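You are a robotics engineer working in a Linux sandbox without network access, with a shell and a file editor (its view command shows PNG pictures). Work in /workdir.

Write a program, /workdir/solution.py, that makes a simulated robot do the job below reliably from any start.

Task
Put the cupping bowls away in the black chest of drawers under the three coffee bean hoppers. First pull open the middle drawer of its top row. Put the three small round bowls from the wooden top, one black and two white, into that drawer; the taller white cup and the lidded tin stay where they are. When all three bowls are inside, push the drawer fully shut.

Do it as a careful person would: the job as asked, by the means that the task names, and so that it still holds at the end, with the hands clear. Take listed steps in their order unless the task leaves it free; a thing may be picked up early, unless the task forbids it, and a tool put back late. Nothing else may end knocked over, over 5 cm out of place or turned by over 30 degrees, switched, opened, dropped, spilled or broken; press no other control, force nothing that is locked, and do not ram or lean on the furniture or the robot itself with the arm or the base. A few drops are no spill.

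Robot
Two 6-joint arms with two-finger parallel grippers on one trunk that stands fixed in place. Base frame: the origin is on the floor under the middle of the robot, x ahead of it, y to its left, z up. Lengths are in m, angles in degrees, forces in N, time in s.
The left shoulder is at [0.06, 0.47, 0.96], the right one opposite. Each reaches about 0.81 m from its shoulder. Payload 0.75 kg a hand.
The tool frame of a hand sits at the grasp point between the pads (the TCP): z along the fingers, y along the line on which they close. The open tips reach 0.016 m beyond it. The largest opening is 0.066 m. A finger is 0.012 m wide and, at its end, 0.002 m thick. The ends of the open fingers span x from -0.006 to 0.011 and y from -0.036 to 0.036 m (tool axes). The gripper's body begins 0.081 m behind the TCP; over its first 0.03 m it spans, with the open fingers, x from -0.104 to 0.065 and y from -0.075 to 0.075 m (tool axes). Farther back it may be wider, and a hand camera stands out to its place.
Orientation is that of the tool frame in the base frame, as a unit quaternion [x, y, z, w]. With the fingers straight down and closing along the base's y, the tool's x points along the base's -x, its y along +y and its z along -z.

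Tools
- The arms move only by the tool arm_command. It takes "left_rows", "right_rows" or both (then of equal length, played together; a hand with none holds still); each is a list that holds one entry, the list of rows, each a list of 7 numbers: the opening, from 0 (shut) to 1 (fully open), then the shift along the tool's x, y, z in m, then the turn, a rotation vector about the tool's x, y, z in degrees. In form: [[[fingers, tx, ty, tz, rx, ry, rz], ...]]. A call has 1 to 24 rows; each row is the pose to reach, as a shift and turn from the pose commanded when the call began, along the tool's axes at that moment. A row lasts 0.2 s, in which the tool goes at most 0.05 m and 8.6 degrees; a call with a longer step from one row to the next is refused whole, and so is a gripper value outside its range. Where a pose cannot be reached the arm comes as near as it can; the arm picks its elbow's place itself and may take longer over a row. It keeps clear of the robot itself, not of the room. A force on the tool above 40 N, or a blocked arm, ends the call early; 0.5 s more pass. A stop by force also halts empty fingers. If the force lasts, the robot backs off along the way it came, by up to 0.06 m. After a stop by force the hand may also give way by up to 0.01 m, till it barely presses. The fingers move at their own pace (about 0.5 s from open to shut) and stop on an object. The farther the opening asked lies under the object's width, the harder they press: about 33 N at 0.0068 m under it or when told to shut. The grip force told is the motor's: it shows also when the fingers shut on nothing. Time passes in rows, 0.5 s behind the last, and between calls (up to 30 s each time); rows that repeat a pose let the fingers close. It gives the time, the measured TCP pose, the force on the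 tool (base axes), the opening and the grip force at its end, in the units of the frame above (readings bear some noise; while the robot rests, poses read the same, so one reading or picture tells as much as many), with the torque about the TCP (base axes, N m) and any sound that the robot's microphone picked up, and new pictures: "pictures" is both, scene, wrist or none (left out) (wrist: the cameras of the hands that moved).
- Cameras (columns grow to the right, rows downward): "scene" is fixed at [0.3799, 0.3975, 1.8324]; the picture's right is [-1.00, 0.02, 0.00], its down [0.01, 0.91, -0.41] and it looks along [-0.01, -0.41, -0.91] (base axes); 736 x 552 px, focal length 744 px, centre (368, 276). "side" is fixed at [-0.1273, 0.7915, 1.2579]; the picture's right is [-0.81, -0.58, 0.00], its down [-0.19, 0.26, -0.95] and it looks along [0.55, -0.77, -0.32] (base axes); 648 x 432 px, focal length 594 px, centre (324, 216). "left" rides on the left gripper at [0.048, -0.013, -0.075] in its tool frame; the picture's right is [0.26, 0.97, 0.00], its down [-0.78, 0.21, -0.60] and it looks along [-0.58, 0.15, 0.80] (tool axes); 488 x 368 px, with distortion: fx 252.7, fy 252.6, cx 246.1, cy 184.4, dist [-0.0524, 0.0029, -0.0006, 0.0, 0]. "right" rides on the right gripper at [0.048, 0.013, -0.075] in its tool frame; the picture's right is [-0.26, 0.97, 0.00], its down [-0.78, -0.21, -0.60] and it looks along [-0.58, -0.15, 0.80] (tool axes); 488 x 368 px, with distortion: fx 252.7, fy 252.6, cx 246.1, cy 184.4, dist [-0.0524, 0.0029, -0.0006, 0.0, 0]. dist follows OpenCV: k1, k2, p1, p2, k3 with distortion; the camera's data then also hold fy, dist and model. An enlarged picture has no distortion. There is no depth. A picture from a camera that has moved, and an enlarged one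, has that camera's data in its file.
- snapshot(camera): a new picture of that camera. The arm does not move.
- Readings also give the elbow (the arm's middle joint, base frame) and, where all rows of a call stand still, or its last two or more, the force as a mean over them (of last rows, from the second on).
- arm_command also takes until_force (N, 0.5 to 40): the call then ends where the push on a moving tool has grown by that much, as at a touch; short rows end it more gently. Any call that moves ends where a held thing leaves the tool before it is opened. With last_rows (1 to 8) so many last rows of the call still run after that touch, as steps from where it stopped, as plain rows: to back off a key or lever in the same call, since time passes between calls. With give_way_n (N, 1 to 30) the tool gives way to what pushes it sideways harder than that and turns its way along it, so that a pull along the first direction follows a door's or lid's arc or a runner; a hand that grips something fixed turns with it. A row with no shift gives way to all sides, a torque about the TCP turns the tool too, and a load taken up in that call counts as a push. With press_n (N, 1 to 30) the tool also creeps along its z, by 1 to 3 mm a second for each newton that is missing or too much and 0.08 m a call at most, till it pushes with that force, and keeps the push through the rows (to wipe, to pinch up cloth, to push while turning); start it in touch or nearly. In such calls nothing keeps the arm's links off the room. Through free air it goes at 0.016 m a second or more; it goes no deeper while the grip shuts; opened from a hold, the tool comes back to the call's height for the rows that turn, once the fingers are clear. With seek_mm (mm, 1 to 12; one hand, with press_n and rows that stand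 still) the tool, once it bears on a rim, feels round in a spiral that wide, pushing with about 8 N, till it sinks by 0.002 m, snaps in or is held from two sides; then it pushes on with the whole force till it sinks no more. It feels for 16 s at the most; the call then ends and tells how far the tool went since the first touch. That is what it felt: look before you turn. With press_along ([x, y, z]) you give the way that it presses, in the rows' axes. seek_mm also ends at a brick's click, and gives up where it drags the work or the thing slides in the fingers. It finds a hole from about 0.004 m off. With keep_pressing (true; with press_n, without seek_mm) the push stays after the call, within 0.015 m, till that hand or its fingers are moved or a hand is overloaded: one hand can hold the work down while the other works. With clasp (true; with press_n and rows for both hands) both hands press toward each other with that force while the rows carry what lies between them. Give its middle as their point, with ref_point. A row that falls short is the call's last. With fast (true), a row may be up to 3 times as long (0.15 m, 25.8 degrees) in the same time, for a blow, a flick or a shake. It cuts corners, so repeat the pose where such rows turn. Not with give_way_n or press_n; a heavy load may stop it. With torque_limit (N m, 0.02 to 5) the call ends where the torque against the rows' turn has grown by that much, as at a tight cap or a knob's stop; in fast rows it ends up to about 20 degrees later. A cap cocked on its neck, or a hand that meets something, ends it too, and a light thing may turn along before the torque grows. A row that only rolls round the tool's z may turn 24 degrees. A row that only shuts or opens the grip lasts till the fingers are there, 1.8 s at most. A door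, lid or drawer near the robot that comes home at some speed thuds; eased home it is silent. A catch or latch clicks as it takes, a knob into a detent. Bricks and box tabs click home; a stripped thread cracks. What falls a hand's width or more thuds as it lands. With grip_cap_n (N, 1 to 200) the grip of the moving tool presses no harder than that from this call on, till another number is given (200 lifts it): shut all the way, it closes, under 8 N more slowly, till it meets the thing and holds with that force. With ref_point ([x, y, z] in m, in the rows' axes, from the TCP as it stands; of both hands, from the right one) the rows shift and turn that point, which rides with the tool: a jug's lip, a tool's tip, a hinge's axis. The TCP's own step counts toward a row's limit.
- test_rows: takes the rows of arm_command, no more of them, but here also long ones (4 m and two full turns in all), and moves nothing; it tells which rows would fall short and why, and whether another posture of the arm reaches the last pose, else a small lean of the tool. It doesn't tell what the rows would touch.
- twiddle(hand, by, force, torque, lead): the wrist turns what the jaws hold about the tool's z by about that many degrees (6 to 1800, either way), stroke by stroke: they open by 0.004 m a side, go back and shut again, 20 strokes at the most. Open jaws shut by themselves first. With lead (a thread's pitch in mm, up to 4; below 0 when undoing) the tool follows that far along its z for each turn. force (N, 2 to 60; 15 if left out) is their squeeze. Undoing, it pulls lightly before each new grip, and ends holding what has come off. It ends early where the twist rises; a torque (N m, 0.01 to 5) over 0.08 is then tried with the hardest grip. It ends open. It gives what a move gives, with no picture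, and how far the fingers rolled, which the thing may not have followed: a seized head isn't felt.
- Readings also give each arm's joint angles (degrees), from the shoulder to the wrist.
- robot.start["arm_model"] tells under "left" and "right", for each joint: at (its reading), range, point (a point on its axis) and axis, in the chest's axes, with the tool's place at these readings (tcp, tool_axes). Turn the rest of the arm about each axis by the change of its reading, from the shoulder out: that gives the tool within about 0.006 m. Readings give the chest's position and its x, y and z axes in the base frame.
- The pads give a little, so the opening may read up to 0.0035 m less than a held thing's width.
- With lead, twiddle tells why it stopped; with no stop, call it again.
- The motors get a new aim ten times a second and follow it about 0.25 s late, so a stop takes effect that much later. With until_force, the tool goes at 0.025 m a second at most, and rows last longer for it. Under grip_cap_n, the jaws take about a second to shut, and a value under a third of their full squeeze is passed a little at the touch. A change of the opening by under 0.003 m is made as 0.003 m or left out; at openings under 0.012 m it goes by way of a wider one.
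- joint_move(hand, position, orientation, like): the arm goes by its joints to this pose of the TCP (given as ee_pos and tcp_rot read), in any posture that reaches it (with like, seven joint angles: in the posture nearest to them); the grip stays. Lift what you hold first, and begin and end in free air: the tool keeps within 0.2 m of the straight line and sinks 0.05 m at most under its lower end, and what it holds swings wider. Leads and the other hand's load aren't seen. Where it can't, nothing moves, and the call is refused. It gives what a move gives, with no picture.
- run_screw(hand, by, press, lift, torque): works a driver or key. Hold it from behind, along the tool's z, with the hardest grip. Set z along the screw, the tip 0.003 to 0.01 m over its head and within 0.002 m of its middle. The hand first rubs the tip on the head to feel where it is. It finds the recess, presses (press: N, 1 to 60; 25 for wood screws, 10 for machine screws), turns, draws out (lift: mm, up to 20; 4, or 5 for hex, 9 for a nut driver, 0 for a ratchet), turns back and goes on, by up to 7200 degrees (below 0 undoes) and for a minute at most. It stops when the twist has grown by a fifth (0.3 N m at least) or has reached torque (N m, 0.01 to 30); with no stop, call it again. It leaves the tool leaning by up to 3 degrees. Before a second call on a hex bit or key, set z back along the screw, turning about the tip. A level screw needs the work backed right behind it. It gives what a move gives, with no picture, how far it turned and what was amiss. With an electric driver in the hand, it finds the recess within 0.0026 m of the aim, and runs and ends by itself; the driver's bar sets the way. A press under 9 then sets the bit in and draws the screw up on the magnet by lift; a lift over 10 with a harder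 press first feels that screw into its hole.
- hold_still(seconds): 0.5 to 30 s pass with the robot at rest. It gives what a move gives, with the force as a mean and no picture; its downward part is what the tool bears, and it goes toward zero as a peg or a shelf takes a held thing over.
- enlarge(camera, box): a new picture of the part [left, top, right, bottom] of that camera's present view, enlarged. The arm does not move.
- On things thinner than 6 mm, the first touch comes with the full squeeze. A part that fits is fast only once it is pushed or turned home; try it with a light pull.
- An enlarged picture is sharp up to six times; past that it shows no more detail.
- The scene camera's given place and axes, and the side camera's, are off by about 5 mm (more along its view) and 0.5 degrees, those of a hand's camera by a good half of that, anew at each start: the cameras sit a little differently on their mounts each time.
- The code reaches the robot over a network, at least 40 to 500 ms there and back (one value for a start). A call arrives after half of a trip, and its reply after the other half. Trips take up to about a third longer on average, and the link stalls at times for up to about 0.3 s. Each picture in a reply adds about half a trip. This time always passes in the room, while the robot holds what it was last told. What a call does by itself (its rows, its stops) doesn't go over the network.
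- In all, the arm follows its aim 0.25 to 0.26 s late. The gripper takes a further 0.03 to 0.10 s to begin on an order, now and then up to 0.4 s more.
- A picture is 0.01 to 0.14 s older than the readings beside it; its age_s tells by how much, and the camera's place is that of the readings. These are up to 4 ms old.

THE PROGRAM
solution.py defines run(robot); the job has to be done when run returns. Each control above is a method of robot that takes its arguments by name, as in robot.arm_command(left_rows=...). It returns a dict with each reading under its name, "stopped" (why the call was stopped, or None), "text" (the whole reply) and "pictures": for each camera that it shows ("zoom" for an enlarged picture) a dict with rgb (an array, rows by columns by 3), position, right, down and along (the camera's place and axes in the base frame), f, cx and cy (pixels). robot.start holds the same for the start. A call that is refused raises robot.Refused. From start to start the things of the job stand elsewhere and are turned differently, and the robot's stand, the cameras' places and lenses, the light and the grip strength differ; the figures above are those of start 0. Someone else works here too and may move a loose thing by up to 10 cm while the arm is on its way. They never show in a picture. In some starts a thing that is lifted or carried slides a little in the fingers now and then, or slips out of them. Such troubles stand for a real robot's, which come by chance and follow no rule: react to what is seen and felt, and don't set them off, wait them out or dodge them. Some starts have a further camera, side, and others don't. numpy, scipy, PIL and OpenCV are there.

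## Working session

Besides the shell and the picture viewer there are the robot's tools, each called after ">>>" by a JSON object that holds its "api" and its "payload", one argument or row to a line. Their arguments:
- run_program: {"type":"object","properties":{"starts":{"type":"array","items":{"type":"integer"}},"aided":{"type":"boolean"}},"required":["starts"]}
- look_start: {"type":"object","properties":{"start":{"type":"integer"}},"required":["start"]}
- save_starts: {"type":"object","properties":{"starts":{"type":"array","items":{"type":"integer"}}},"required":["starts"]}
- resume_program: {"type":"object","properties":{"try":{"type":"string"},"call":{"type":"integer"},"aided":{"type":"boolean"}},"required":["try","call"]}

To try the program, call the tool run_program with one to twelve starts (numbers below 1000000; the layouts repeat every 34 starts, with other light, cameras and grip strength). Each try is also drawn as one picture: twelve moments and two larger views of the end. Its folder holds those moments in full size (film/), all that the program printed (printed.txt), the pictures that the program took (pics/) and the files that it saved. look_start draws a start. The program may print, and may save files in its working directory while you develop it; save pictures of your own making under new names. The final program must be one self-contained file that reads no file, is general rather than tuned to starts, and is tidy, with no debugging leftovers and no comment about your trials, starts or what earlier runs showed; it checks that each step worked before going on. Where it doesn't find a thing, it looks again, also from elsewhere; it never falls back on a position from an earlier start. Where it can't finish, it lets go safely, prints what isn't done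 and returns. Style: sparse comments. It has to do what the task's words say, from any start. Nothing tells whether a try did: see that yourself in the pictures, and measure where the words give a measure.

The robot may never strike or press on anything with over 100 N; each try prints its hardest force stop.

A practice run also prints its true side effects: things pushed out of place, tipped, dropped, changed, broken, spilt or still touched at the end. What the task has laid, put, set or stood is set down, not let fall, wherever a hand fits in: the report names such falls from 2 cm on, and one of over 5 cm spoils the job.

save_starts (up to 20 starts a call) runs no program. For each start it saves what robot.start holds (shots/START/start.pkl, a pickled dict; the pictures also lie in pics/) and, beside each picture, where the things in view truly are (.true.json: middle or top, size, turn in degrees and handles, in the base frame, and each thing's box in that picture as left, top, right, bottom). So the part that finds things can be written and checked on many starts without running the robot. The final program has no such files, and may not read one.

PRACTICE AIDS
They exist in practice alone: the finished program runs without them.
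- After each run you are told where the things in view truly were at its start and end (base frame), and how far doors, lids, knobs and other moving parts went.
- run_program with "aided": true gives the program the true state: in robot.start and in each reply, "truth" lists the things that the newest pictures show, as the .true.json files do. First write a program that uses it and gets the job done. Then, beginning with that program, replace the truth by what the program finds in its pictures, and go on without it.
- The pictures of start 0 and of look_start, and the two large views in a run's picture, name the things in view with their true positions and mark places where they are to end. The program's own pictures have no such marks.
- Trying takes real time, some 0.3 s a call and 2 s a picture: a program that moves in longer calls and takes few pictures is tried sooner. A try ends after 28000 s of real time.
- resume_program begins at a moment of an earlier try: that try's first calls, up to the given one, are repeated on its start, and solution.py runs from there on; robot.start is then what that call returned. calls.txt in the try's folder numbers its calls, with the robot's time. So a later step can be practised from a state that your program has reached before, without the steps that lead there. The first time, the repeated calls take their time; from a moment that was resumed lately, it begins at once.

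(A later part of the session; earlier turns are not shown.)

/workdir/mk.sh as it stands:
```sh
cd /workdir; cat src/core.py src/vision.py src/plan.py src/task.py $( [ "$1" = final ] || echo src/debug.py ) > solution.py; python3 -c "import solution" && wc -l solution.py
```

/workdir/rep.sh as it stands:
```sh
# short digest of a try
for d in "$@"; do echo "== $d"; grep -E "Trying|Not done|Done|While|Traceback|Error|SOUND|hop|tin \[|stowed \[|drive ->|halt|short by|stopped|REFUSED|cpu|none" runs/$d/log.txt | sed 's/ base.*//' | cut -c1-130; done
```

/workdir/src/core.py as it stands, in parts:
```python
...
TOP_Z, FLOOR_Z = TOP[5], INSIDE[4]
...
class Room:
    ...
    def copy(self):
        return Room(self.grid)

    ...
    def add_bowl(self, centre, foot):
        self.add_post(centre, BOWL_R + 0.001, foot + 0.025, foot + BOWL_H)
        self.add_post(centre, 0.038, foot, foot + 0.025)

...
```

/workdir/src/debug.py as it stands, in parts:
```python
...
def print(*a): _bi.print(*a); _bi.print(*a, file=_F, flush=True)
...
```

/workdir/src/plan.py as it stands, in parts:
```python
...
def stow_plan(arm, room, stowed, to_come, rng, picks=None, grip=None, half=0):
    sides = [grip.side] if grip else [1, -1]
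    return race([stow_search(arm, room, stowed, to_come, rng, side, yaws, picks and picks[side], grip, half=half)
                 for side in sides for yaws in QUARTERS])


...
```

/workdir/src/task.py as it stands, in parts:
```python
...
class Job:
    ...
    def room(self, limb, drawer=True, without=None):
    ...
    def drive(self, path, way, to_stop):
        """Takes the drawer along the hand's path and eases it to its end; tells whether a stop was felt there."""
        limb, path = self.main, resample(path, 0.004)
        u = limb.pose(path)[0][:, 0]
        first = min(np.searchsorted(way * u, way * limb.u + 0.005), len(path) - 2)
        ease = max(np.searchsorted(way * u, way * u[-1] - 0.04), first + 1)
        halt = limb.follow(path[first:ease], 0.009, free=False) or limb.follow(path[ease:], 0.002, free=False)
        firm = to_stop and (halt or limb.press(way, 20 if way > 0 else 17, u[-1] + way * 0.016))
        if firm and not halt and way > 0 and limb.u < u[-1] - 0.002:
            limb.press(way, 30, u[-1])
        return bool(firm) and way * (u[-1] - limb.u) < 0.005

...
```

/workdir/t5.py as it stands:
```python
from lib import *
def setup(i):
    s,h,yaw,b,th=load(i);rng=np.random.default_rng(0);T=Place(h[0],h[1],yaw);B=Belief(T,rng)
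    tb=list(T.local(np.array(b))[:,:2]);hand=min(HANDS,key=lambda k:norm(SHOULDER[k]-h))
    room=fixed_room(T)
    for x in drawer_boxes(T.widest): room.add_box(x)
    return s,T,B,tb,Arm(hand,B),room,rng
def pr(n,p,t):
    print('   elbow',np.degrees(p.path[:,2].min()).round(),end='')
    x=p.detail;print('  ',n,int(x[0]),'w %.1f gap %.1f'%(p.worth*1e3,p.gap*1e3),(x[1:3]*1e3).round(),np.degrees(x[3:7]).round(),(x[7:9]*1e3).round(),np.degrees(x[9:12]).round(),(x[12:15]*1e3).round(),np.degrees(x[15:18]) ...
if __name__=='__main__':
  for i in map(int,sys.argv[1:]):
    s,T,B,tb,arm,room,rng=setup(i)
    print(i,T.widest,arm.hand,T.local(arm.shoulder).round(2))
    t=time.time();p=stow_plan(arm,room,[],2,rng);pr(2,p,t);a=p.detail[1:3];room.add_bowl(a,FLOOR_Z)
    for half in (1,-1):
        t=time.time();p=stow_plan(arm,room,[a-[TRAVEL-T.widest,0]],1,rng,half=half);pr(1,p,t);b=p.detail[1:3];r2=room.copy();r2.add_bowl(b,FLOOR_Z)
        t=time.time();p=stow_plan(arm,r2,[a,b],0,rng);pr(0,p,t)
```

```bash
cd /workdir; cat lg.py | head -30; for s in 1 7; do grep -B16 -A3 "left the tool" runs/024_start$s/log.txt | sed 's/(the readings.*//; s/; the comm.*//; s/ base.*//' | cut -c1-180 | head -22; done; grep -h SOUND runs/024_*/log.txt; ls runs/024_start7/film runs/024_start1/film
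```

```text
from lib import *
def views(run):
    L=pickle.load(open(f'/workdir/runs/{run}/log.pkl','rb'))
    for e in L:
        v=View.__new__(View);d=e['view'];v.__dict__.update(d)
        v.image=cv2.imdecode(d['image'],1).astype(np.float32)+14
        v.clear=np.unpackbits(d['clear'])[:v.image.shape[0]*v.image.shape[1]].reshape(v.image.shape[:2]).copy()
        e['v']=v
    return L
 184.3 TAKE left 0 -1.0 0.7780685905060566
 184.3    route ends [35, 35] ('gap', 35, 'len', 203) [-27, 2, 108, 49, 56, -97]
 197.7    mv l at [38, -60, 1021] err [1, -1, 5] [-1, 0, 0] F [5, -12, -1] w 40 lead [1, -20, 0, 4, 0, -2] el 108 
 197.7   look 23 left sc 21 chg [-1, 1, 0] [-1, 2, -3] pulled 217 place [422, 406] 45.2 off [1, -2, 3, -1, -2, -28]
 197.7     near 0.33 [68, -109] moved [5, -1]
 199.9    mv l at [55, -62, 988] err [0, 1, 1] [0, 0, 0] F [0, -2, 6] w 40 lead [2, 0, -1, 1, -2, 1] el 109 
 199.9   look 24 left sc 23 chg [0, 1, -1] [-1, 1, -2] pulled 217 place [422, 406] 45.2 off [1, -2, 3, -2, -2, -29]
 199.9     near 0.33 [66, -108] moved [-1, 1]
 202.2    mv l at [67, -65, 957] err [0, 0, 0] [0, 0, 0] F [0, -3, 7] w 40 lead [0, 1, 0, 5, 1, -3] el 111 
 203.4    jaws 0.0 w 0.0073
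 205.2    mv l at [65, -62, 979] err [-1, 3, -3] [1, 0, 0] F [1, 1, -11] w 7 lead [-1, -25, -10, 0, 1, 1] el 109 
 205.2     grip sc 45 tilt 44 lean -6 centre [5, -42, 1]
 205.2   look 25 left sc 21 chg [1, 1, -2] [0, 0, -1] pulled 217 place [422, 406] 45.2 off [1, -2, 4, -2, -2, -29]
 205.2 STOW 2
 205.2    route ends [18, 35] ('gap', 18, 'len', 184) [-37, -2, 112, 24, 74, -87]
 209.9    anchor left lead [0, -13, -4, 3, -2, 0] 
 209.9    mv l at [-73, -20, 987] err [17, -14, 12] [-9, -15, -3] F [1, 1, -5] w 0 lead [0, -13, -4, 3, -2, 0] el 119 stopped in row 9 (left hand): the held thing left the tool
Trying again: the left arm was halted: stopped in row 9 (left hand): the held thing left the tool
 209.9 MEASURE_DRAWER 0.21702752531660993
 209.9   plan viewpoint w 1012 gap 35 [-0.65, -0.36, 1.94, -0.09, 1.21, -1.52]
 209.9    route ends [35, 35] ('gap', 35, 'len', 140) [-37, -21, 111, -5, 69, -87]
 201.2     near 0.47 [66, -124] moved [0, -2]
 204.0    mv l at [21, -112, 992] err [1, -1, 5] [-1, 0, 0] F [-1, 1, 4] w 40 lead [-2, -1, -3, -2, -2, 1] el 81 
 205.1    mv l at [20, -110, 982] err [-1, 1, -5] [1, 0, 0] F [-11, 9, 0] w 40 lead [-1, -3, -6, 1, 1, -2] el 81 
 206.4    mv l at [20, -111, 984] err [-1, 0, -4] [0, 0, 0] F [-6, 4, -3] w 40 lead [2, -13, -8, -4, -1, -1] el 81 
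 207.5    mv l at [21, -111, 986] err [1, 0, -1] [0, 0, 0] F [-6, 4, -4] w 40 lead [1, -15, -8, 1, 1, -3] el 81 
 207.5   look 19 left sc 21 chg [0, 0, 0] [0, 0, 0] pulled 215 place [425, 139] 0.3 off [-1, -1, 2, 8, 24, 17]
 207.5     near 0.39 [66, -123] moved [0, 1]
 210.4    mv l at [23, -121, 956] err [0, 1, -1] [0, 0, 0] F [-13, 12, 1] w 40 lead [-4, -4, -6, -3, -7, -1] el 81 
 211.9    jaws 0.0 w 0.004
 213.8    mv l at [22, -123, 963] err [-1, 0, -19] [1, 2, 0] F [-1, 0, -9] w 4 lead [-2, -28, -8, -3, -2, 3] el 78 
 215.3    mv l at [24, -123, 980] err [1, 0, -2] [0, 0, 0] F [5, -5, -7] w 4 lead [2, -31, -6, -8, -6, 8] el 78 
 215.3     grip sc 13 tilt 59 lean 10 centre [6, 43, -5]
 215.3   look 20 left sc 18 chg [0, 0, 1] [-1, 0, 2] pulled 215 place [425, 139] 0.3 off [-1, -1, 2, 8, 24, 17]
 215.3 STOW 2
 215.3    route ends [11, 35] ('gap', 11, 'len', 216) [-60, 10, 100, 35, 58, -93]
 221.1    anchor left lead [-1, -17, -4, 2, -4, -1] 
 221.1    mv l at [-10, -89, 1038] err [52, -93, 63] [4, -21, -73] F [1, -3, -1] w 0 lead [-1, -17, -4, 2, -4, -1] el 96 stopped in row 7 (left hand): the held thing left the tool
Trying again: the left arm was halted: stopped in row 7 (left hand): the held thing left the tool
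 221.1 MEASURE_DRAWER 0.21549951758318542
 221.1   plan viewpoint w 995 gap 35 [-0.49, -0.18, 1.9, -0.74, 1.33, -0.52]
 221.1    route ends [35, 35] ('gap', 35, 'len', 210) [-28, -10, 109, -42, 76, -30]
 422.8    SOUND ['heard: thud']
 633.9    SOUND ['heard: thud']
 511.8    SOUND ['heard: thud']
runs/024_start1/film:
00_0s.png
01_17s.png
02_41s.png
03_72s.png
04_96s.png
05_120s.png
06_151s.png
07_184s.png
08_227s.png
09_301s.png
10_367s.png
11_439s.png

runs/024_start7/film:
00_0s.png
01_34s.png
02_70s.png
03_113s.png
04_149s.png
05_201s.png
06_285s.png
07_400s.png
08_456s.png
09_509s.png
10_580s.png
11_653s.png
```

```bash
cd /workdir; for s in 1 8; do grep -B3 -A6 "SOUND" runs/024_start$s/log.txt | cut -c1-130; done; grep -n "heard\|thud\|left the tool" runs/024_start1/calls.txt runs/024_start7/calls.txt | cut -c1-200 | head; sed -n 1,400p src/vision.py
```

```text
 412.2    mv l at [-213, -13, 836] err [0, -1, 0] [0, 0, 0] F [-3, -4, 5] w 0 lead [2, 0, 4, 5, -2, 0] el 117 
 412.2 DRIVE 1
 417.4    mv l at [-23, -13, 830] err [0, -1, -1] [0, 0, 0] F [-3, 4, 6] w 0 lead [2, -2, 1, 6, 4, -3] el 125 
 422.8    SOUND ['heard: thud']
 423.6    nudge at [177, -142, 8298] aim [195, -167, 8326] F [-3, 9, 10] 
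 423.6    mv l at [18, -14, 830] err [0, -3, 1] [0, 0, 0] F [-3, 9, 10] w 0 lead [2, -1, -4, 5, 4, -4] el 124 
 424.4    nudge at [178, -143, 8297] aim [221, -167, 8326] F [-10, 7, 8] 
 425.2    nudge at [180, -143, 8296] aim [247, -167, 8326] F [-14, 10, 9] 
 426.0    nudge at [181, -144, 8295] aim [272, -167, 8326] F [-21, 13, 11] 
 426.0   drive -> True
 505.5 DRIVE 1
 506.4    nudge at [-212, 2, 8306] aim [-187, -17, 8326] F [-6, 5, 7] 
 506.4    mv l at [-21, 0, 831] err [1, 0, 0] [0, 0, 0] F [-6, 5, 7] w 0 lead [2, 0, -5, 2, 1, 0] el 133 
 511.8    SOUND ['heard: thud']
 511.8    mv l at [19, 0, 830] err [1, 0, 0] [0, 0, 0] F [-7, 6, 8] w 0 lead [2, 0, -5, 2, 3, -4] el 127 
 512.7    nudge at [207, 3, 8295] aim [251, -8, 8332] F [-15, 7, 10] 
 513.6    nudge at [208, -1, 8291] aim [283, -8, 8332] F [-23, 11, 10] 
 513.6   drive -> True
 516.1    mv l at [-63, 1, 842] err [-1, 1, -1] [0, 0, 0] F [5, -6, -12] w 0 lead [-2, -19, 4, 0, 4, -6] el 138 
 516.1 MEASURE_DRAWER -0.0028590336104805034 0.0


# ---------------------------------------------------------------- pictures

class View:
    """A picture and the place of its camera."""

    def __init__(self, picture):
        self.p = np.array(picture["position"], float)
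        self.R = Rotation.from_matrix(np.array([picture[k] for k in ("right", "down", "along")]).T).as_matrix()
        self.focal = np.array([picture["f"], picture.get("fy", picture["f"])])
        self.centre = np.array([picture["cx"], picture["cy"]]) - 0.5
        self.dist = picture.get("dist", np.zeros(5))
        self.image = cv2.GaussianBlur(picture["rgb"].astype(np.float32) + 14, (0, 0), 0.7)
        self.clear = np.pad(np.ones(np.array(self.image.shape[:2]) - 4, np.uint8), 2)

    def pixels(self, X):
        z = np.maximum(X[..., 2], 1e-4)
        x, y = X[..., 0] / z, X[..., 1] / z
        k1, k2, p1, p2, k3 = self.dist
        r = np.minimum(x * x + y * y, 4)
        gain = 1 + r * (k1 + r * (k2 + r * k3))
        flat = np.stack([x * gain + 2 * p1 * x * y + p2 * (r + 2 * x * x),
                         y * gain + 2 * p2 * x * y + p1 * (r + 2 * y * y)], -1)
        return np.where((r < 4)[..., None], flat * self.focal + self.centre, -1e4)

    def project(self, points, change=np.zeros(6)):
        return self.pixels((points - self.p - change[:3]) @ (turn(change[3:]) @ self.R))

    def shows(self, pixels):
        at = np.rint(np.clip(pixels, 0, np.array(self.clear.shape[::-1]) - 1)).astype(int)
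        return self.clear[at[..., 1], at[..., 0]] > 0

    def colours(self, pixels):
        return cv2.remap(self.image, pixels.astype(np.float32), None, cv2.INTER_LINEAR,
                         borderMode=cv2.BORDER_REPLICATE)

    def cover(self, points):
        X = (points - self.p) @ self.R
        if X[:, 2].max() > 0.02:
            X[:, 2] = np.maximum(X[:, 2], np.maximum(0.55 * norm(X[:, :2]), 0.005))
            hull = cv2.convexHull(self.pixels(X).astype(np.int32))
            cv2.fillConvexPoly(self.clear, hull, 0)
            cv2.polylines(self.clear, [hull], True, 0, 9)

    def without(self, things):
        view = copy(self)
        view.clear = self.clear.copy()
        for points in things:
            view.cover(points)
        return view


def hidden(eye, points, boxes):
    pace = (1 / (points - eye + 1e-9)).astype(np.float32)
    blocked = np.zeros(pace.shape[:-1], bool)
    for box in np.reshape(boxes, (-1, 3, 2)) + [0.0012, -0.0012]:
        a, b = ((side - eye).astype(np.float32) * pace for side in box.T)
        enter, leave = np.minimum(a, b).max(-1), np.maximum(a, b).min(-1)
        blocked |= (enter < leave) & (enter < 1) & (leave > 0)
    return blocked


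def post_box(centre, radius, z0, z1):
    return centre[0] - radius, centre[0] + radius, centre[1] - radius, centre[1] + radius, z0, z1


def solids(pulled):
    glass = [post_box((0.2, (plate[2] + plate[3]) / 2), 0.068, 1.17, 1.48) for plate in PLATES]
    floor = INSIDE[0] - pulled, FRONT_U, *INSIDE[2:4], FLOOR_Z - WALL, FLOOR_Z
    return [TOP, *carcass_boxes(), *PLATES, *hopper_boxes(), *glass, *drawer_boxes(pulled), floor]


class Edges:
    """Points on edges, their directions, the radius of a bar whose outline they are, and which ride on the drawer."""

    def __init__(self):
        self.rows = np.zeros((0, 8))

    def line(self, a, b, radius=0.0, rides=False):
        points = resample([a, b], 0.003)[1:-1]
        for r in {radius, -radius}:
            more = np.r_[unit(np.subtract(b, a)), r, rides]
            self.rows = np.vstack([self.rows, np.c_[points, np.tile(more, (len(points), 1))]])

    def outline(self, box, z, sides="flbr", rides=False):
        u0, u1, v0, v1 = box[:4]
        corners = [(u0, v0, z), (u0, v1, z), (u1, v1, z), (u1, v0, z), (u0, v0, z)]
        for k in map("flbr".index, sides):
            self.line(corners[k], corners[k + 1], rides=rides)

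    def circle(self, radius, z):
        along = ring(1, 0, 200)[:, [1, 0, 2]] * [-1, 1, 0]
        self.rows = np.vstack([self.rows, np.c_[ring(radius, z, 200), along, np.zeros((200, 2))]])
        return self


def chest_edges(pulled):
    edges = Edges()
    for box in [TOP] + PLATES:
        edges.outline(box, box[5])
        edges.outline(box, box[4])
    for v in (-COLUMN, 0, COLUMN):
        for z in (HANDLE_Z, HANDLE_Z - ROW):
            rides = v == 0 and z == HANDLE_Z
            edges.line((-pulled * rides, v - 0.05, z), (-pulled * rides, v + 0.05, z), 0.005, rides)
    if pulled > 0.03:
        shift = np.array([1, 1, 0, 0, 0, 0]) * pulled
        panel, inside = PANEL - shift, INSIDE - shift
        edges.outline(panel, panel[5], rides=True)
        edges.outline((panel[1], FRONT_U, inside[2] - WALL, inside[3] + WALL), inside[5], "flr", True)
        edges.outline(inside, inside[5], "lr", True)
        edges.outline(inside, inside[4], "flr", True)
        for v in panel[2:4]:
            for u in panel[:2]:
                edges.line((u, v, panel[4]), (u, v, panel[5]), rides=True)
    return edges


def edge_peaks(view, pixels, normals, reach):
    """Places and strengths of the picture's edges along each normal."""
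    line = pixels[:, None] + np.arange(-reach - 2, reach + 3)[:, None] * normals[:, None]
    along = (normals[:, ::-1] * [1, -1])[:, None]
    colour = sum(view.colours(line + k * along) for k in (-3, -1, 1, 3)) / 4
    slope = np.sqrt(((colour[:, 2:] - colour[:, :-2]) ** 2).mean(-1))
    a, b, c = slope[:, :-2], slope[:, 1:-1], slope[:, 2:]
    peak = (b > a) & (b >= c) & view.shows(line[:, 2:-2])
    where = np.arange(-reach, reach + 1) + peak * 0.5 * (a - c) / np.minimum(a - 2 * b + c, -1e-6)
    b = b / colour[:, 2:-2].mean(-1)
    grain = np.percentile(b, 30, axis=1)[:, None]
    return where, peak * np.maximum(b - grain - 0.01, 0) / (b + 0.06)


def best_shift(where, strength, J, spread, rng):
    """Annealed search for the change that brings most model points onto edges."""
    reach, count = where.shape[1] // 2, len(J)
    grid = np.arange(-reach, reach + 0.1, 0.5, dtype=np.float32)
    strongest = np.argsort(-strength, axis=1)[:, None, :24]
    where, strength = (np.take_along_axis(np.float32(x[:, None]), strongest, 2) for x in (where, strength))
    gaps = (grid[:, None] - where) ** 2
    prior = np.linalg.inv(spread)
    herd = rng.multivariate_normal(np.zeros(len(spread)), spread, 3000)
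    for blur in (4.0, 2.5, 1.3):
        pull = (strength * np.exp(gaps * np.float32(-0.5 / blur ** 2))).max(-1)
        pull[:, [0, -1]] = 0
        stir = np.linalg.inv(4 * prior + 6 * J.T @ J / count / blur ** 2)
        for _ in range(4):
            cells = np.clip(np.rint((herd @ J.T + reach) * 2).astype(int), 0, len(grid) - 1)
            value = 0.35 * pull[np.arange(count), cells].sum(1) - 0.5 * (herd @ prior * herd).sum(1)
            herd = herd[np.argsort(-value)[:80]]
            herd = np.vstack([herd, np.repeat(herd, 10, 0) + rng.multivariate_normal(herd[0] * 0, stir, 800)])
    return herd[0]


Match = namedtuple("Match", "change information score support")


def align(view, edges, boxes, spread, rng):
    """The camera's shift and turn, and the drawer's slide, under which the edges fit the picture."""
    points, along, radius, rides = np.split(edges.rows, [3, 6, 7], axis=1)
    points = points + radius * unit(np.cross(along, points - view.p))
    prior, change = np.linalg.inv(spread), np.zeros(7)

    def project(x, keep=slice(None), step=0.0):
        return view.project(points[keep] - rides[keep] * [x[6], 0, 0] + step * along[keep], x[:6])

    for reach in (None, 8, 4):
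        pixels = project(change)
        keep = view.shows(pixels) & (norm(points - view.p) > 0.03)
        keep[keep] = ~hidden(view.p + change[:3], points[keep], boxes)
        run = np.cumsum(np.minimum(norm(np.diff(pixels, axis=0, prepend=pixels[:1])), 6))
        spacing = max(6, keep.sum() // 200)
        keep &= np.diff(run // spacing, prepend=0) > 0
        if keep.sum() < 10:
            return Match(np.zeros(7), np.zeros((7, 7)), 0.0, 0.0)
        pixels = pixels[keep]
        normals = unit(project(change, keep, 1e-3) - pixels)[:, ::-1] * [1, -1]
        J = np.stack([((project(change + 1e-5 * e, keep) - pixels) * normals).sum(1) / 1e-5 for e in np.eye(7)], 1)
        wide = int(np.clip(3 * np.percentile(np.sqrt((J @ spread * J).sum(1)), 80), 8, 50))
        where, strength = edge_peaks(view, pixels, normals, reach or wide)
        step = np.zeros(7) if reach else best_shift(where, strength, J, spread, rng)
        for _ in range(6):
            gap = where - (J @ step)[:, None]
            pull = strength * np.exp(-0.5 * (gap / 1.3) ** 2)
            nearest = np.arange(len(J)), pull.argmax(1)
            information = 0.5 * J.T @ (J * pull[nearest][:, None])
            step += np.linalg.solve(information + prior,
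                                    0.5 * J.T @ (pull * gap)[nearest] - prior @ (change + step))
        change = change + step
    fit, cost = (pull[nearest] - 0.25).sum(), change @ prior @ change
    return Match(change, information, fit - cost, (fit - 0.02 * len(J)) * spacing / 6 - cost / 2)


def level_grid(u0, u1, v0, v1, z, cell):
    return np.stack(np.broadcast_arrays(np.arange(u0, u1, cell)[:, None], np.arange(v0, v1, cell), z), -1)


def slopes(image):
    du, dv = (cv2.Sobel(image, cv2.CV_32F, k, 1 - k) / 4 for k in (0, 1))
    return [(a * b).mean(-1) for a, b in ((du, du), (du, dv), (dv, dv))]


def edge_map(tensor, angle, faint):
    c, s = float(np.cos(angle)), float(np.sin(angle))
    across = np.maximum(c * c * tensor[0] + 2 * c * s * tensor[1] + s * s * tensor[2], 0)
    across, along = np.sqrt(across), np.sqrt(np.maximum(tensor[0] + tensor[2] - across, 0))
    return cv2.dilate(np.maximum(across - 1.5 * along, 0) / (across + faint), np.ones((3, 3), np.uint8))


def chest_guesses(view):
    """Places where the light wooden top with its darker plates fits a picture whose camera is in the base frame."""
    cell, guesses = 0.006, []
    grid = level_grid(0.0, 1.5, -1.3, 1.3, TOP_Z + 0.005, cell)
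    lines = [(0, 1, TOP[0], TOP[2], TOP[3]), (1, 0, TOP[2], *TOP[:2])]
    for u0, _, v0, v1, _, _ in PLATES:
        lines += [(0, -1, u0, v0, v1), (1, -1, v0, u0, 0.24), (1, 1, v1, u0, 0.24)]
    red, green, blue = np.moveaxis(np.log(view.image), -1, 0)
    usual = np.median(green), np.median(red - blue)
    for yaw in rad(np.arange(-80, 81, 2)):
        pixels = view.project(grid @ rot(2, yaw).T)
        red, green, blue = np.moveaxis(cv2.blur(np.log(view.colours(pixels)), (3, 3)), -1, 0)
        shown = cv2.erode(view.shows(pixels).astype(np.float32), np.ones((7, 7), np.uint8))
        wood = np.clip(np.minimum(green - usual[0] + 0.1, 2 * (red - blue - usual[1] + 0.1)) / 0.2, 0, 1)
        hits = {}
        for axis in (0, 1):
            for sign in (1, -1):
                inner, outer = (np.roll([green, red - blue, wood], k * sign, axis + 1) for k in (-2, 2))
                hits[axis, sign] = np.clip((inner[0] - outer[0]) / 0.3, -1, 1) * inner[2]
            hits[axis, 0] = np.clip(np.abs(inner[1] - outer[1]) / 0.15, 0, 1) * outer[2]
        total = 0
        for axis, sign, at, start, end in lines:
            size, middle = round((end - start) / cell), (start + end) / 2
            sums = cv2.boxFilter((hits[axis, sign] - 0.2) * shown, -1, (1, size) if axis else (size, 1),
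                                 normalize=False)
            total = total + np.roll(sums, [-round(x / cell) for x in ((middle, at) if axis else (at, middle))], (0, 1))
        for _ in range(3):
            best = np.unravel_index(np.argmax(total[:-80]), total.shape)
            guesses.append((total[best], Place(*(rot(2, yaw) @ grid[best])[:2], yaw)))
            total[norm(grid - grid[best]) < 0.06] = 0
    kept = []
    for score, place in sorted(guesses, key=lambda guess: -guess[0]):
        if all(norm(place.origin - k.origin) > 0.06 or abs(place.yaw - k.yaw) > 0.15 for _, k in kept):
            kept.append((score, place))
    return kept[:4]


class Rims:
    """How well a level circle at one height fits the picture, for each place of its middle."""
    CELL, COUNT = 0.00125, 48

    def __init__(self, view, area, z, radii, boxes):
        margin = int(max(radii) / self.CELL) + 2
        grid = level_grid(*(area[:4] + np.array([-1, 1, -1, 1]) * margin * self.CELL), z, self.CELL)
        pixels = view.project(grid)
        image = cv2.GaussianBlur(np.log(view.colours(pixels)), (0, 0), 0.6)
        open_to_eye = ~hidden(view.p, grid[::3, ::3], boxes)
        shown = view.shows(pixels) & open_to_eye.repeat(3, 0).repeat(3, 1)[:grid.shape[0], :grid.shape[1]]
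        shown = cv2.erode(shown.astype(np.float32), np.ones((3, 3), np.uint8))
        tensor, hits, seen = slopes(image), 0, 0

        def shifted(values, du=0, dv=0):
            return values[margin + du:len(values) - margin + du, margin + dv:values.shape[1] - margin + dv]

        for angle in np.arange(self.COUNT // 2) * 2 * np.pi / self.COUNT:
            edge = edge_map(tensor, angle, 0.06) * shown
            for radius in np.r_[radii, np.negative(radii)]:
                step = np.rint(radius / self.CELL * np.array([np.cos(angle), np.sin(angle)])).astype(int)
                hits, seen = hits + shifted(edge, *step), seen + shifted(shown, *step)
        self.places = shifted(grid)[..., :2]
        self.score = cv2.GaussianBlur((hits - 0.3 * seen) / self.COUNT / len(radii), (0, 0), 0.8)

    def near(self, at, reach):
        score = np.where(norm(self.places - at) < reach, self.score, -1)
        return float(score.max()), self.places[np.unravel_index(np.argmax(score), score.shape)]


def rounds_in(maps, least):
    """The middles of the circles on which the pictures agree, best first."""
    total = sum(cv2.dilate(rims.score, np.ones((7, 7), np.uint8)) + 0.1 * rims.score for rims in maps)
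    places, rounds = maps[0].places, []
    while total.max() > least:
        rough = places[np.unravel_index(np.argmax(total), total.shape)]
        scores, spots = zip(*(rims.near(rough, 0.009) for rims in maps))
        rounds.append(np.average(spots, 0, np.maximum(scores, 1e-3) ** 2))
        total[norm(places - rough) < 0.078] = 0
    return rounds


class Belief:
    """Where the chest stands, how far each joint is off its reading and each camera off its mount."""
    PART = {"left": slice(3, 15), "right": slice(15, 27), "scene": slice(27, 39)}
    ARM = np.r_[rad([1.2, 2.0, 3.0, 3.0, 3.0, 3.5]), [0.003] * 3, rad([0.35] * 3)]
    SCENE = np.r_[[1.0] * 6, 0.008, 0.008, 0.009, rad([0.5] * 3)]
    PLAY = np.r_[[0.0015] * 3, rad([0.3] * 3)]

    def __init__(self, guess, rng):
        self.guess, self.rng, self.sights = guess, rng, []
        self.prior = np.diag(1 / np.r_[0.012, 0.012, rad(1.2), self.ARM, self.ARM, self.SCENE] ** 2)
        usual = rad([0, 15, 90, 0, 75, 0])
        lever = (forward(0, usual + 1e-5 * np.eye(6))[0] - forward(0, usual)[0]) / 1e-5
        for hand in HANDS:
            joints = slice(self.PART[hand].start, self.PART[hand].start + 6)
            self.prior[joints, joints] += lever @ lever.T / 0.007 ** 2
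        self.state, self.spread = np.zeros(len(self.prior)), np.linalg.inv(self.prior)

    @property
    def place(self):
        return self.guess.moved(self.state[:3])

    def offsets(self, hand):
        return self.state[self.PART[hand]][:6]

    def camera(self, name, q, given, state):
        p, R = given
        errors = state[self.PART[name]]
        if q is not None:
            (p0, R0), (p1, R1) = (forward(SHOULDER[name], x)[:2] for x in (q, q + errors[:6]))
            p, R = p1 + R1 @ R0.T @ (p - p0), R1 @ R0.T @ R
        place = self.guess.moved(state[:3])
        return place.local(p + R @ errors[6:9]), place.R.T @ R @ turn(errors[9:])

    def observe(self, view, name, q, pulls, slide=0.002, clutter=()):
        """Learns from the view and moves it into the furniture frame; gives the fit's score and the drawer's opening.

        The first of the pulls is the expected opening; another has to fit clearly better to be taken."""
        given = view.p, view.R
        view.p, view.R = self.camera(name, q, given, self.state)
        poses = [self.camera(name, q, given, self.state + 1e-5 * e) for e in np.eye(len(self.state))]
        A = np.array([np.r_[p - view.p, turn_of(R @ view.R.T)] for p, R in poses]).T / 1e-5
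        play = np.diag(self.PLAY ** 2) * (0.05 if q is None else 1)
        spread = np.eye(7) * slide ** 2
        spread[:6, :6] = 2 * (A @ self.spread @ A.T + play)
        match, pulled = max(((align(view, chest_edges(x), solids(x) + list(clutter), spread, self.rng), x)
                             for x in pulls), key=lambda pair: pair[0].support + 8 * (pair[1] == pulls[0]))
        if match.score > 8:
            loose = np.diag(1 / np.r_[[0.1] * 3, [0.5] * 3, slide] ** 2)
            doubt = np.linalg.inv(match.information / 4 + loose)[:6, :6] + play
            self.sights.append((A, A @ self.state + match.change[:6], np.linalg.inv(doubt)))
            self.refit()
            pulled += match.change[6]
        view.p, view.R = self.camera(name, q, given, self.state)
        return match.score, pulled

    def refit(self):
        A, seen, sure = map(np.array, zip(*self.sights))
        trust = np.ones(len(A))
        for _ in range(8):
            weighted = np.swapaxes(A, 1, 2) @ sure * trust[:, None, None]
            self.spread = np.linalg.inv(self.prior + (weighted @ A).sum(0))
            self.state = self.spread @ (weighted @ seen[..., None]).sum(0)[:, 0]
            miss = seen - A @ self.state
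            trust = 1 / (1 + np.einsum("ki,kij,kj->k", miss, sure, miss) / 15)
```

```bash
cd /workdir; sed -i 's/way \* u\[-1\] - 0.04), first + 1)/way * u[-1] - 0.03), first + 1)/' src/task.py; cat > t18.py <<'EOF'
from t5 import *
from multiprocessing import Pool
def case(a):
    i,at=a;s,T,B,tb,arm,room,rng=setup(i);at=np.array(at)
    room.add_bowl(at,FLOOR_Z)
    best=-1
    for half in (1,-1):
        p=stow_plan(arm,room,[at],1,rng,half=half);b=p.detail[1:3];r2=room.copy();r2.add_bowl(b,FLOOR_Z)
        q=stow_plan(arm,r2,[at,b],0,rng);best=max(best,min(p.gap,q.gap))
    return i,at,best
if __name__=='__main__':
    C=[(i,(u,v)) for i in (1,10) for u in (-.095,-.065,-.035,-.005) for v in (-.06,-.03,0,.03,.06)]
    with Pool(2) as P: R=P.map(case,C)
    print(np.round(np.array([r[2] for r in R]).reshape(2,4,5)*1e3).astype(int))
EOF
time python3 t18.py
```

```text
[[[ 14  11  -9  11  12]
  [ 11   8 -17   9  11]
  [ 13  11   1   8  11]
  [ 12  11  16  11   9]]

 [[ 12  10  -9  11  11]
  [ 11  10 -17   8  11]
  [ 16  11   1   5  11]
  [  8  10  14  11   9]]]
real	5m57.272s
user	10m24.887s
sys	0m8.077s
```

```bash
cd /workdir; sh mk.sh
```

```text
1645 solution.py
```

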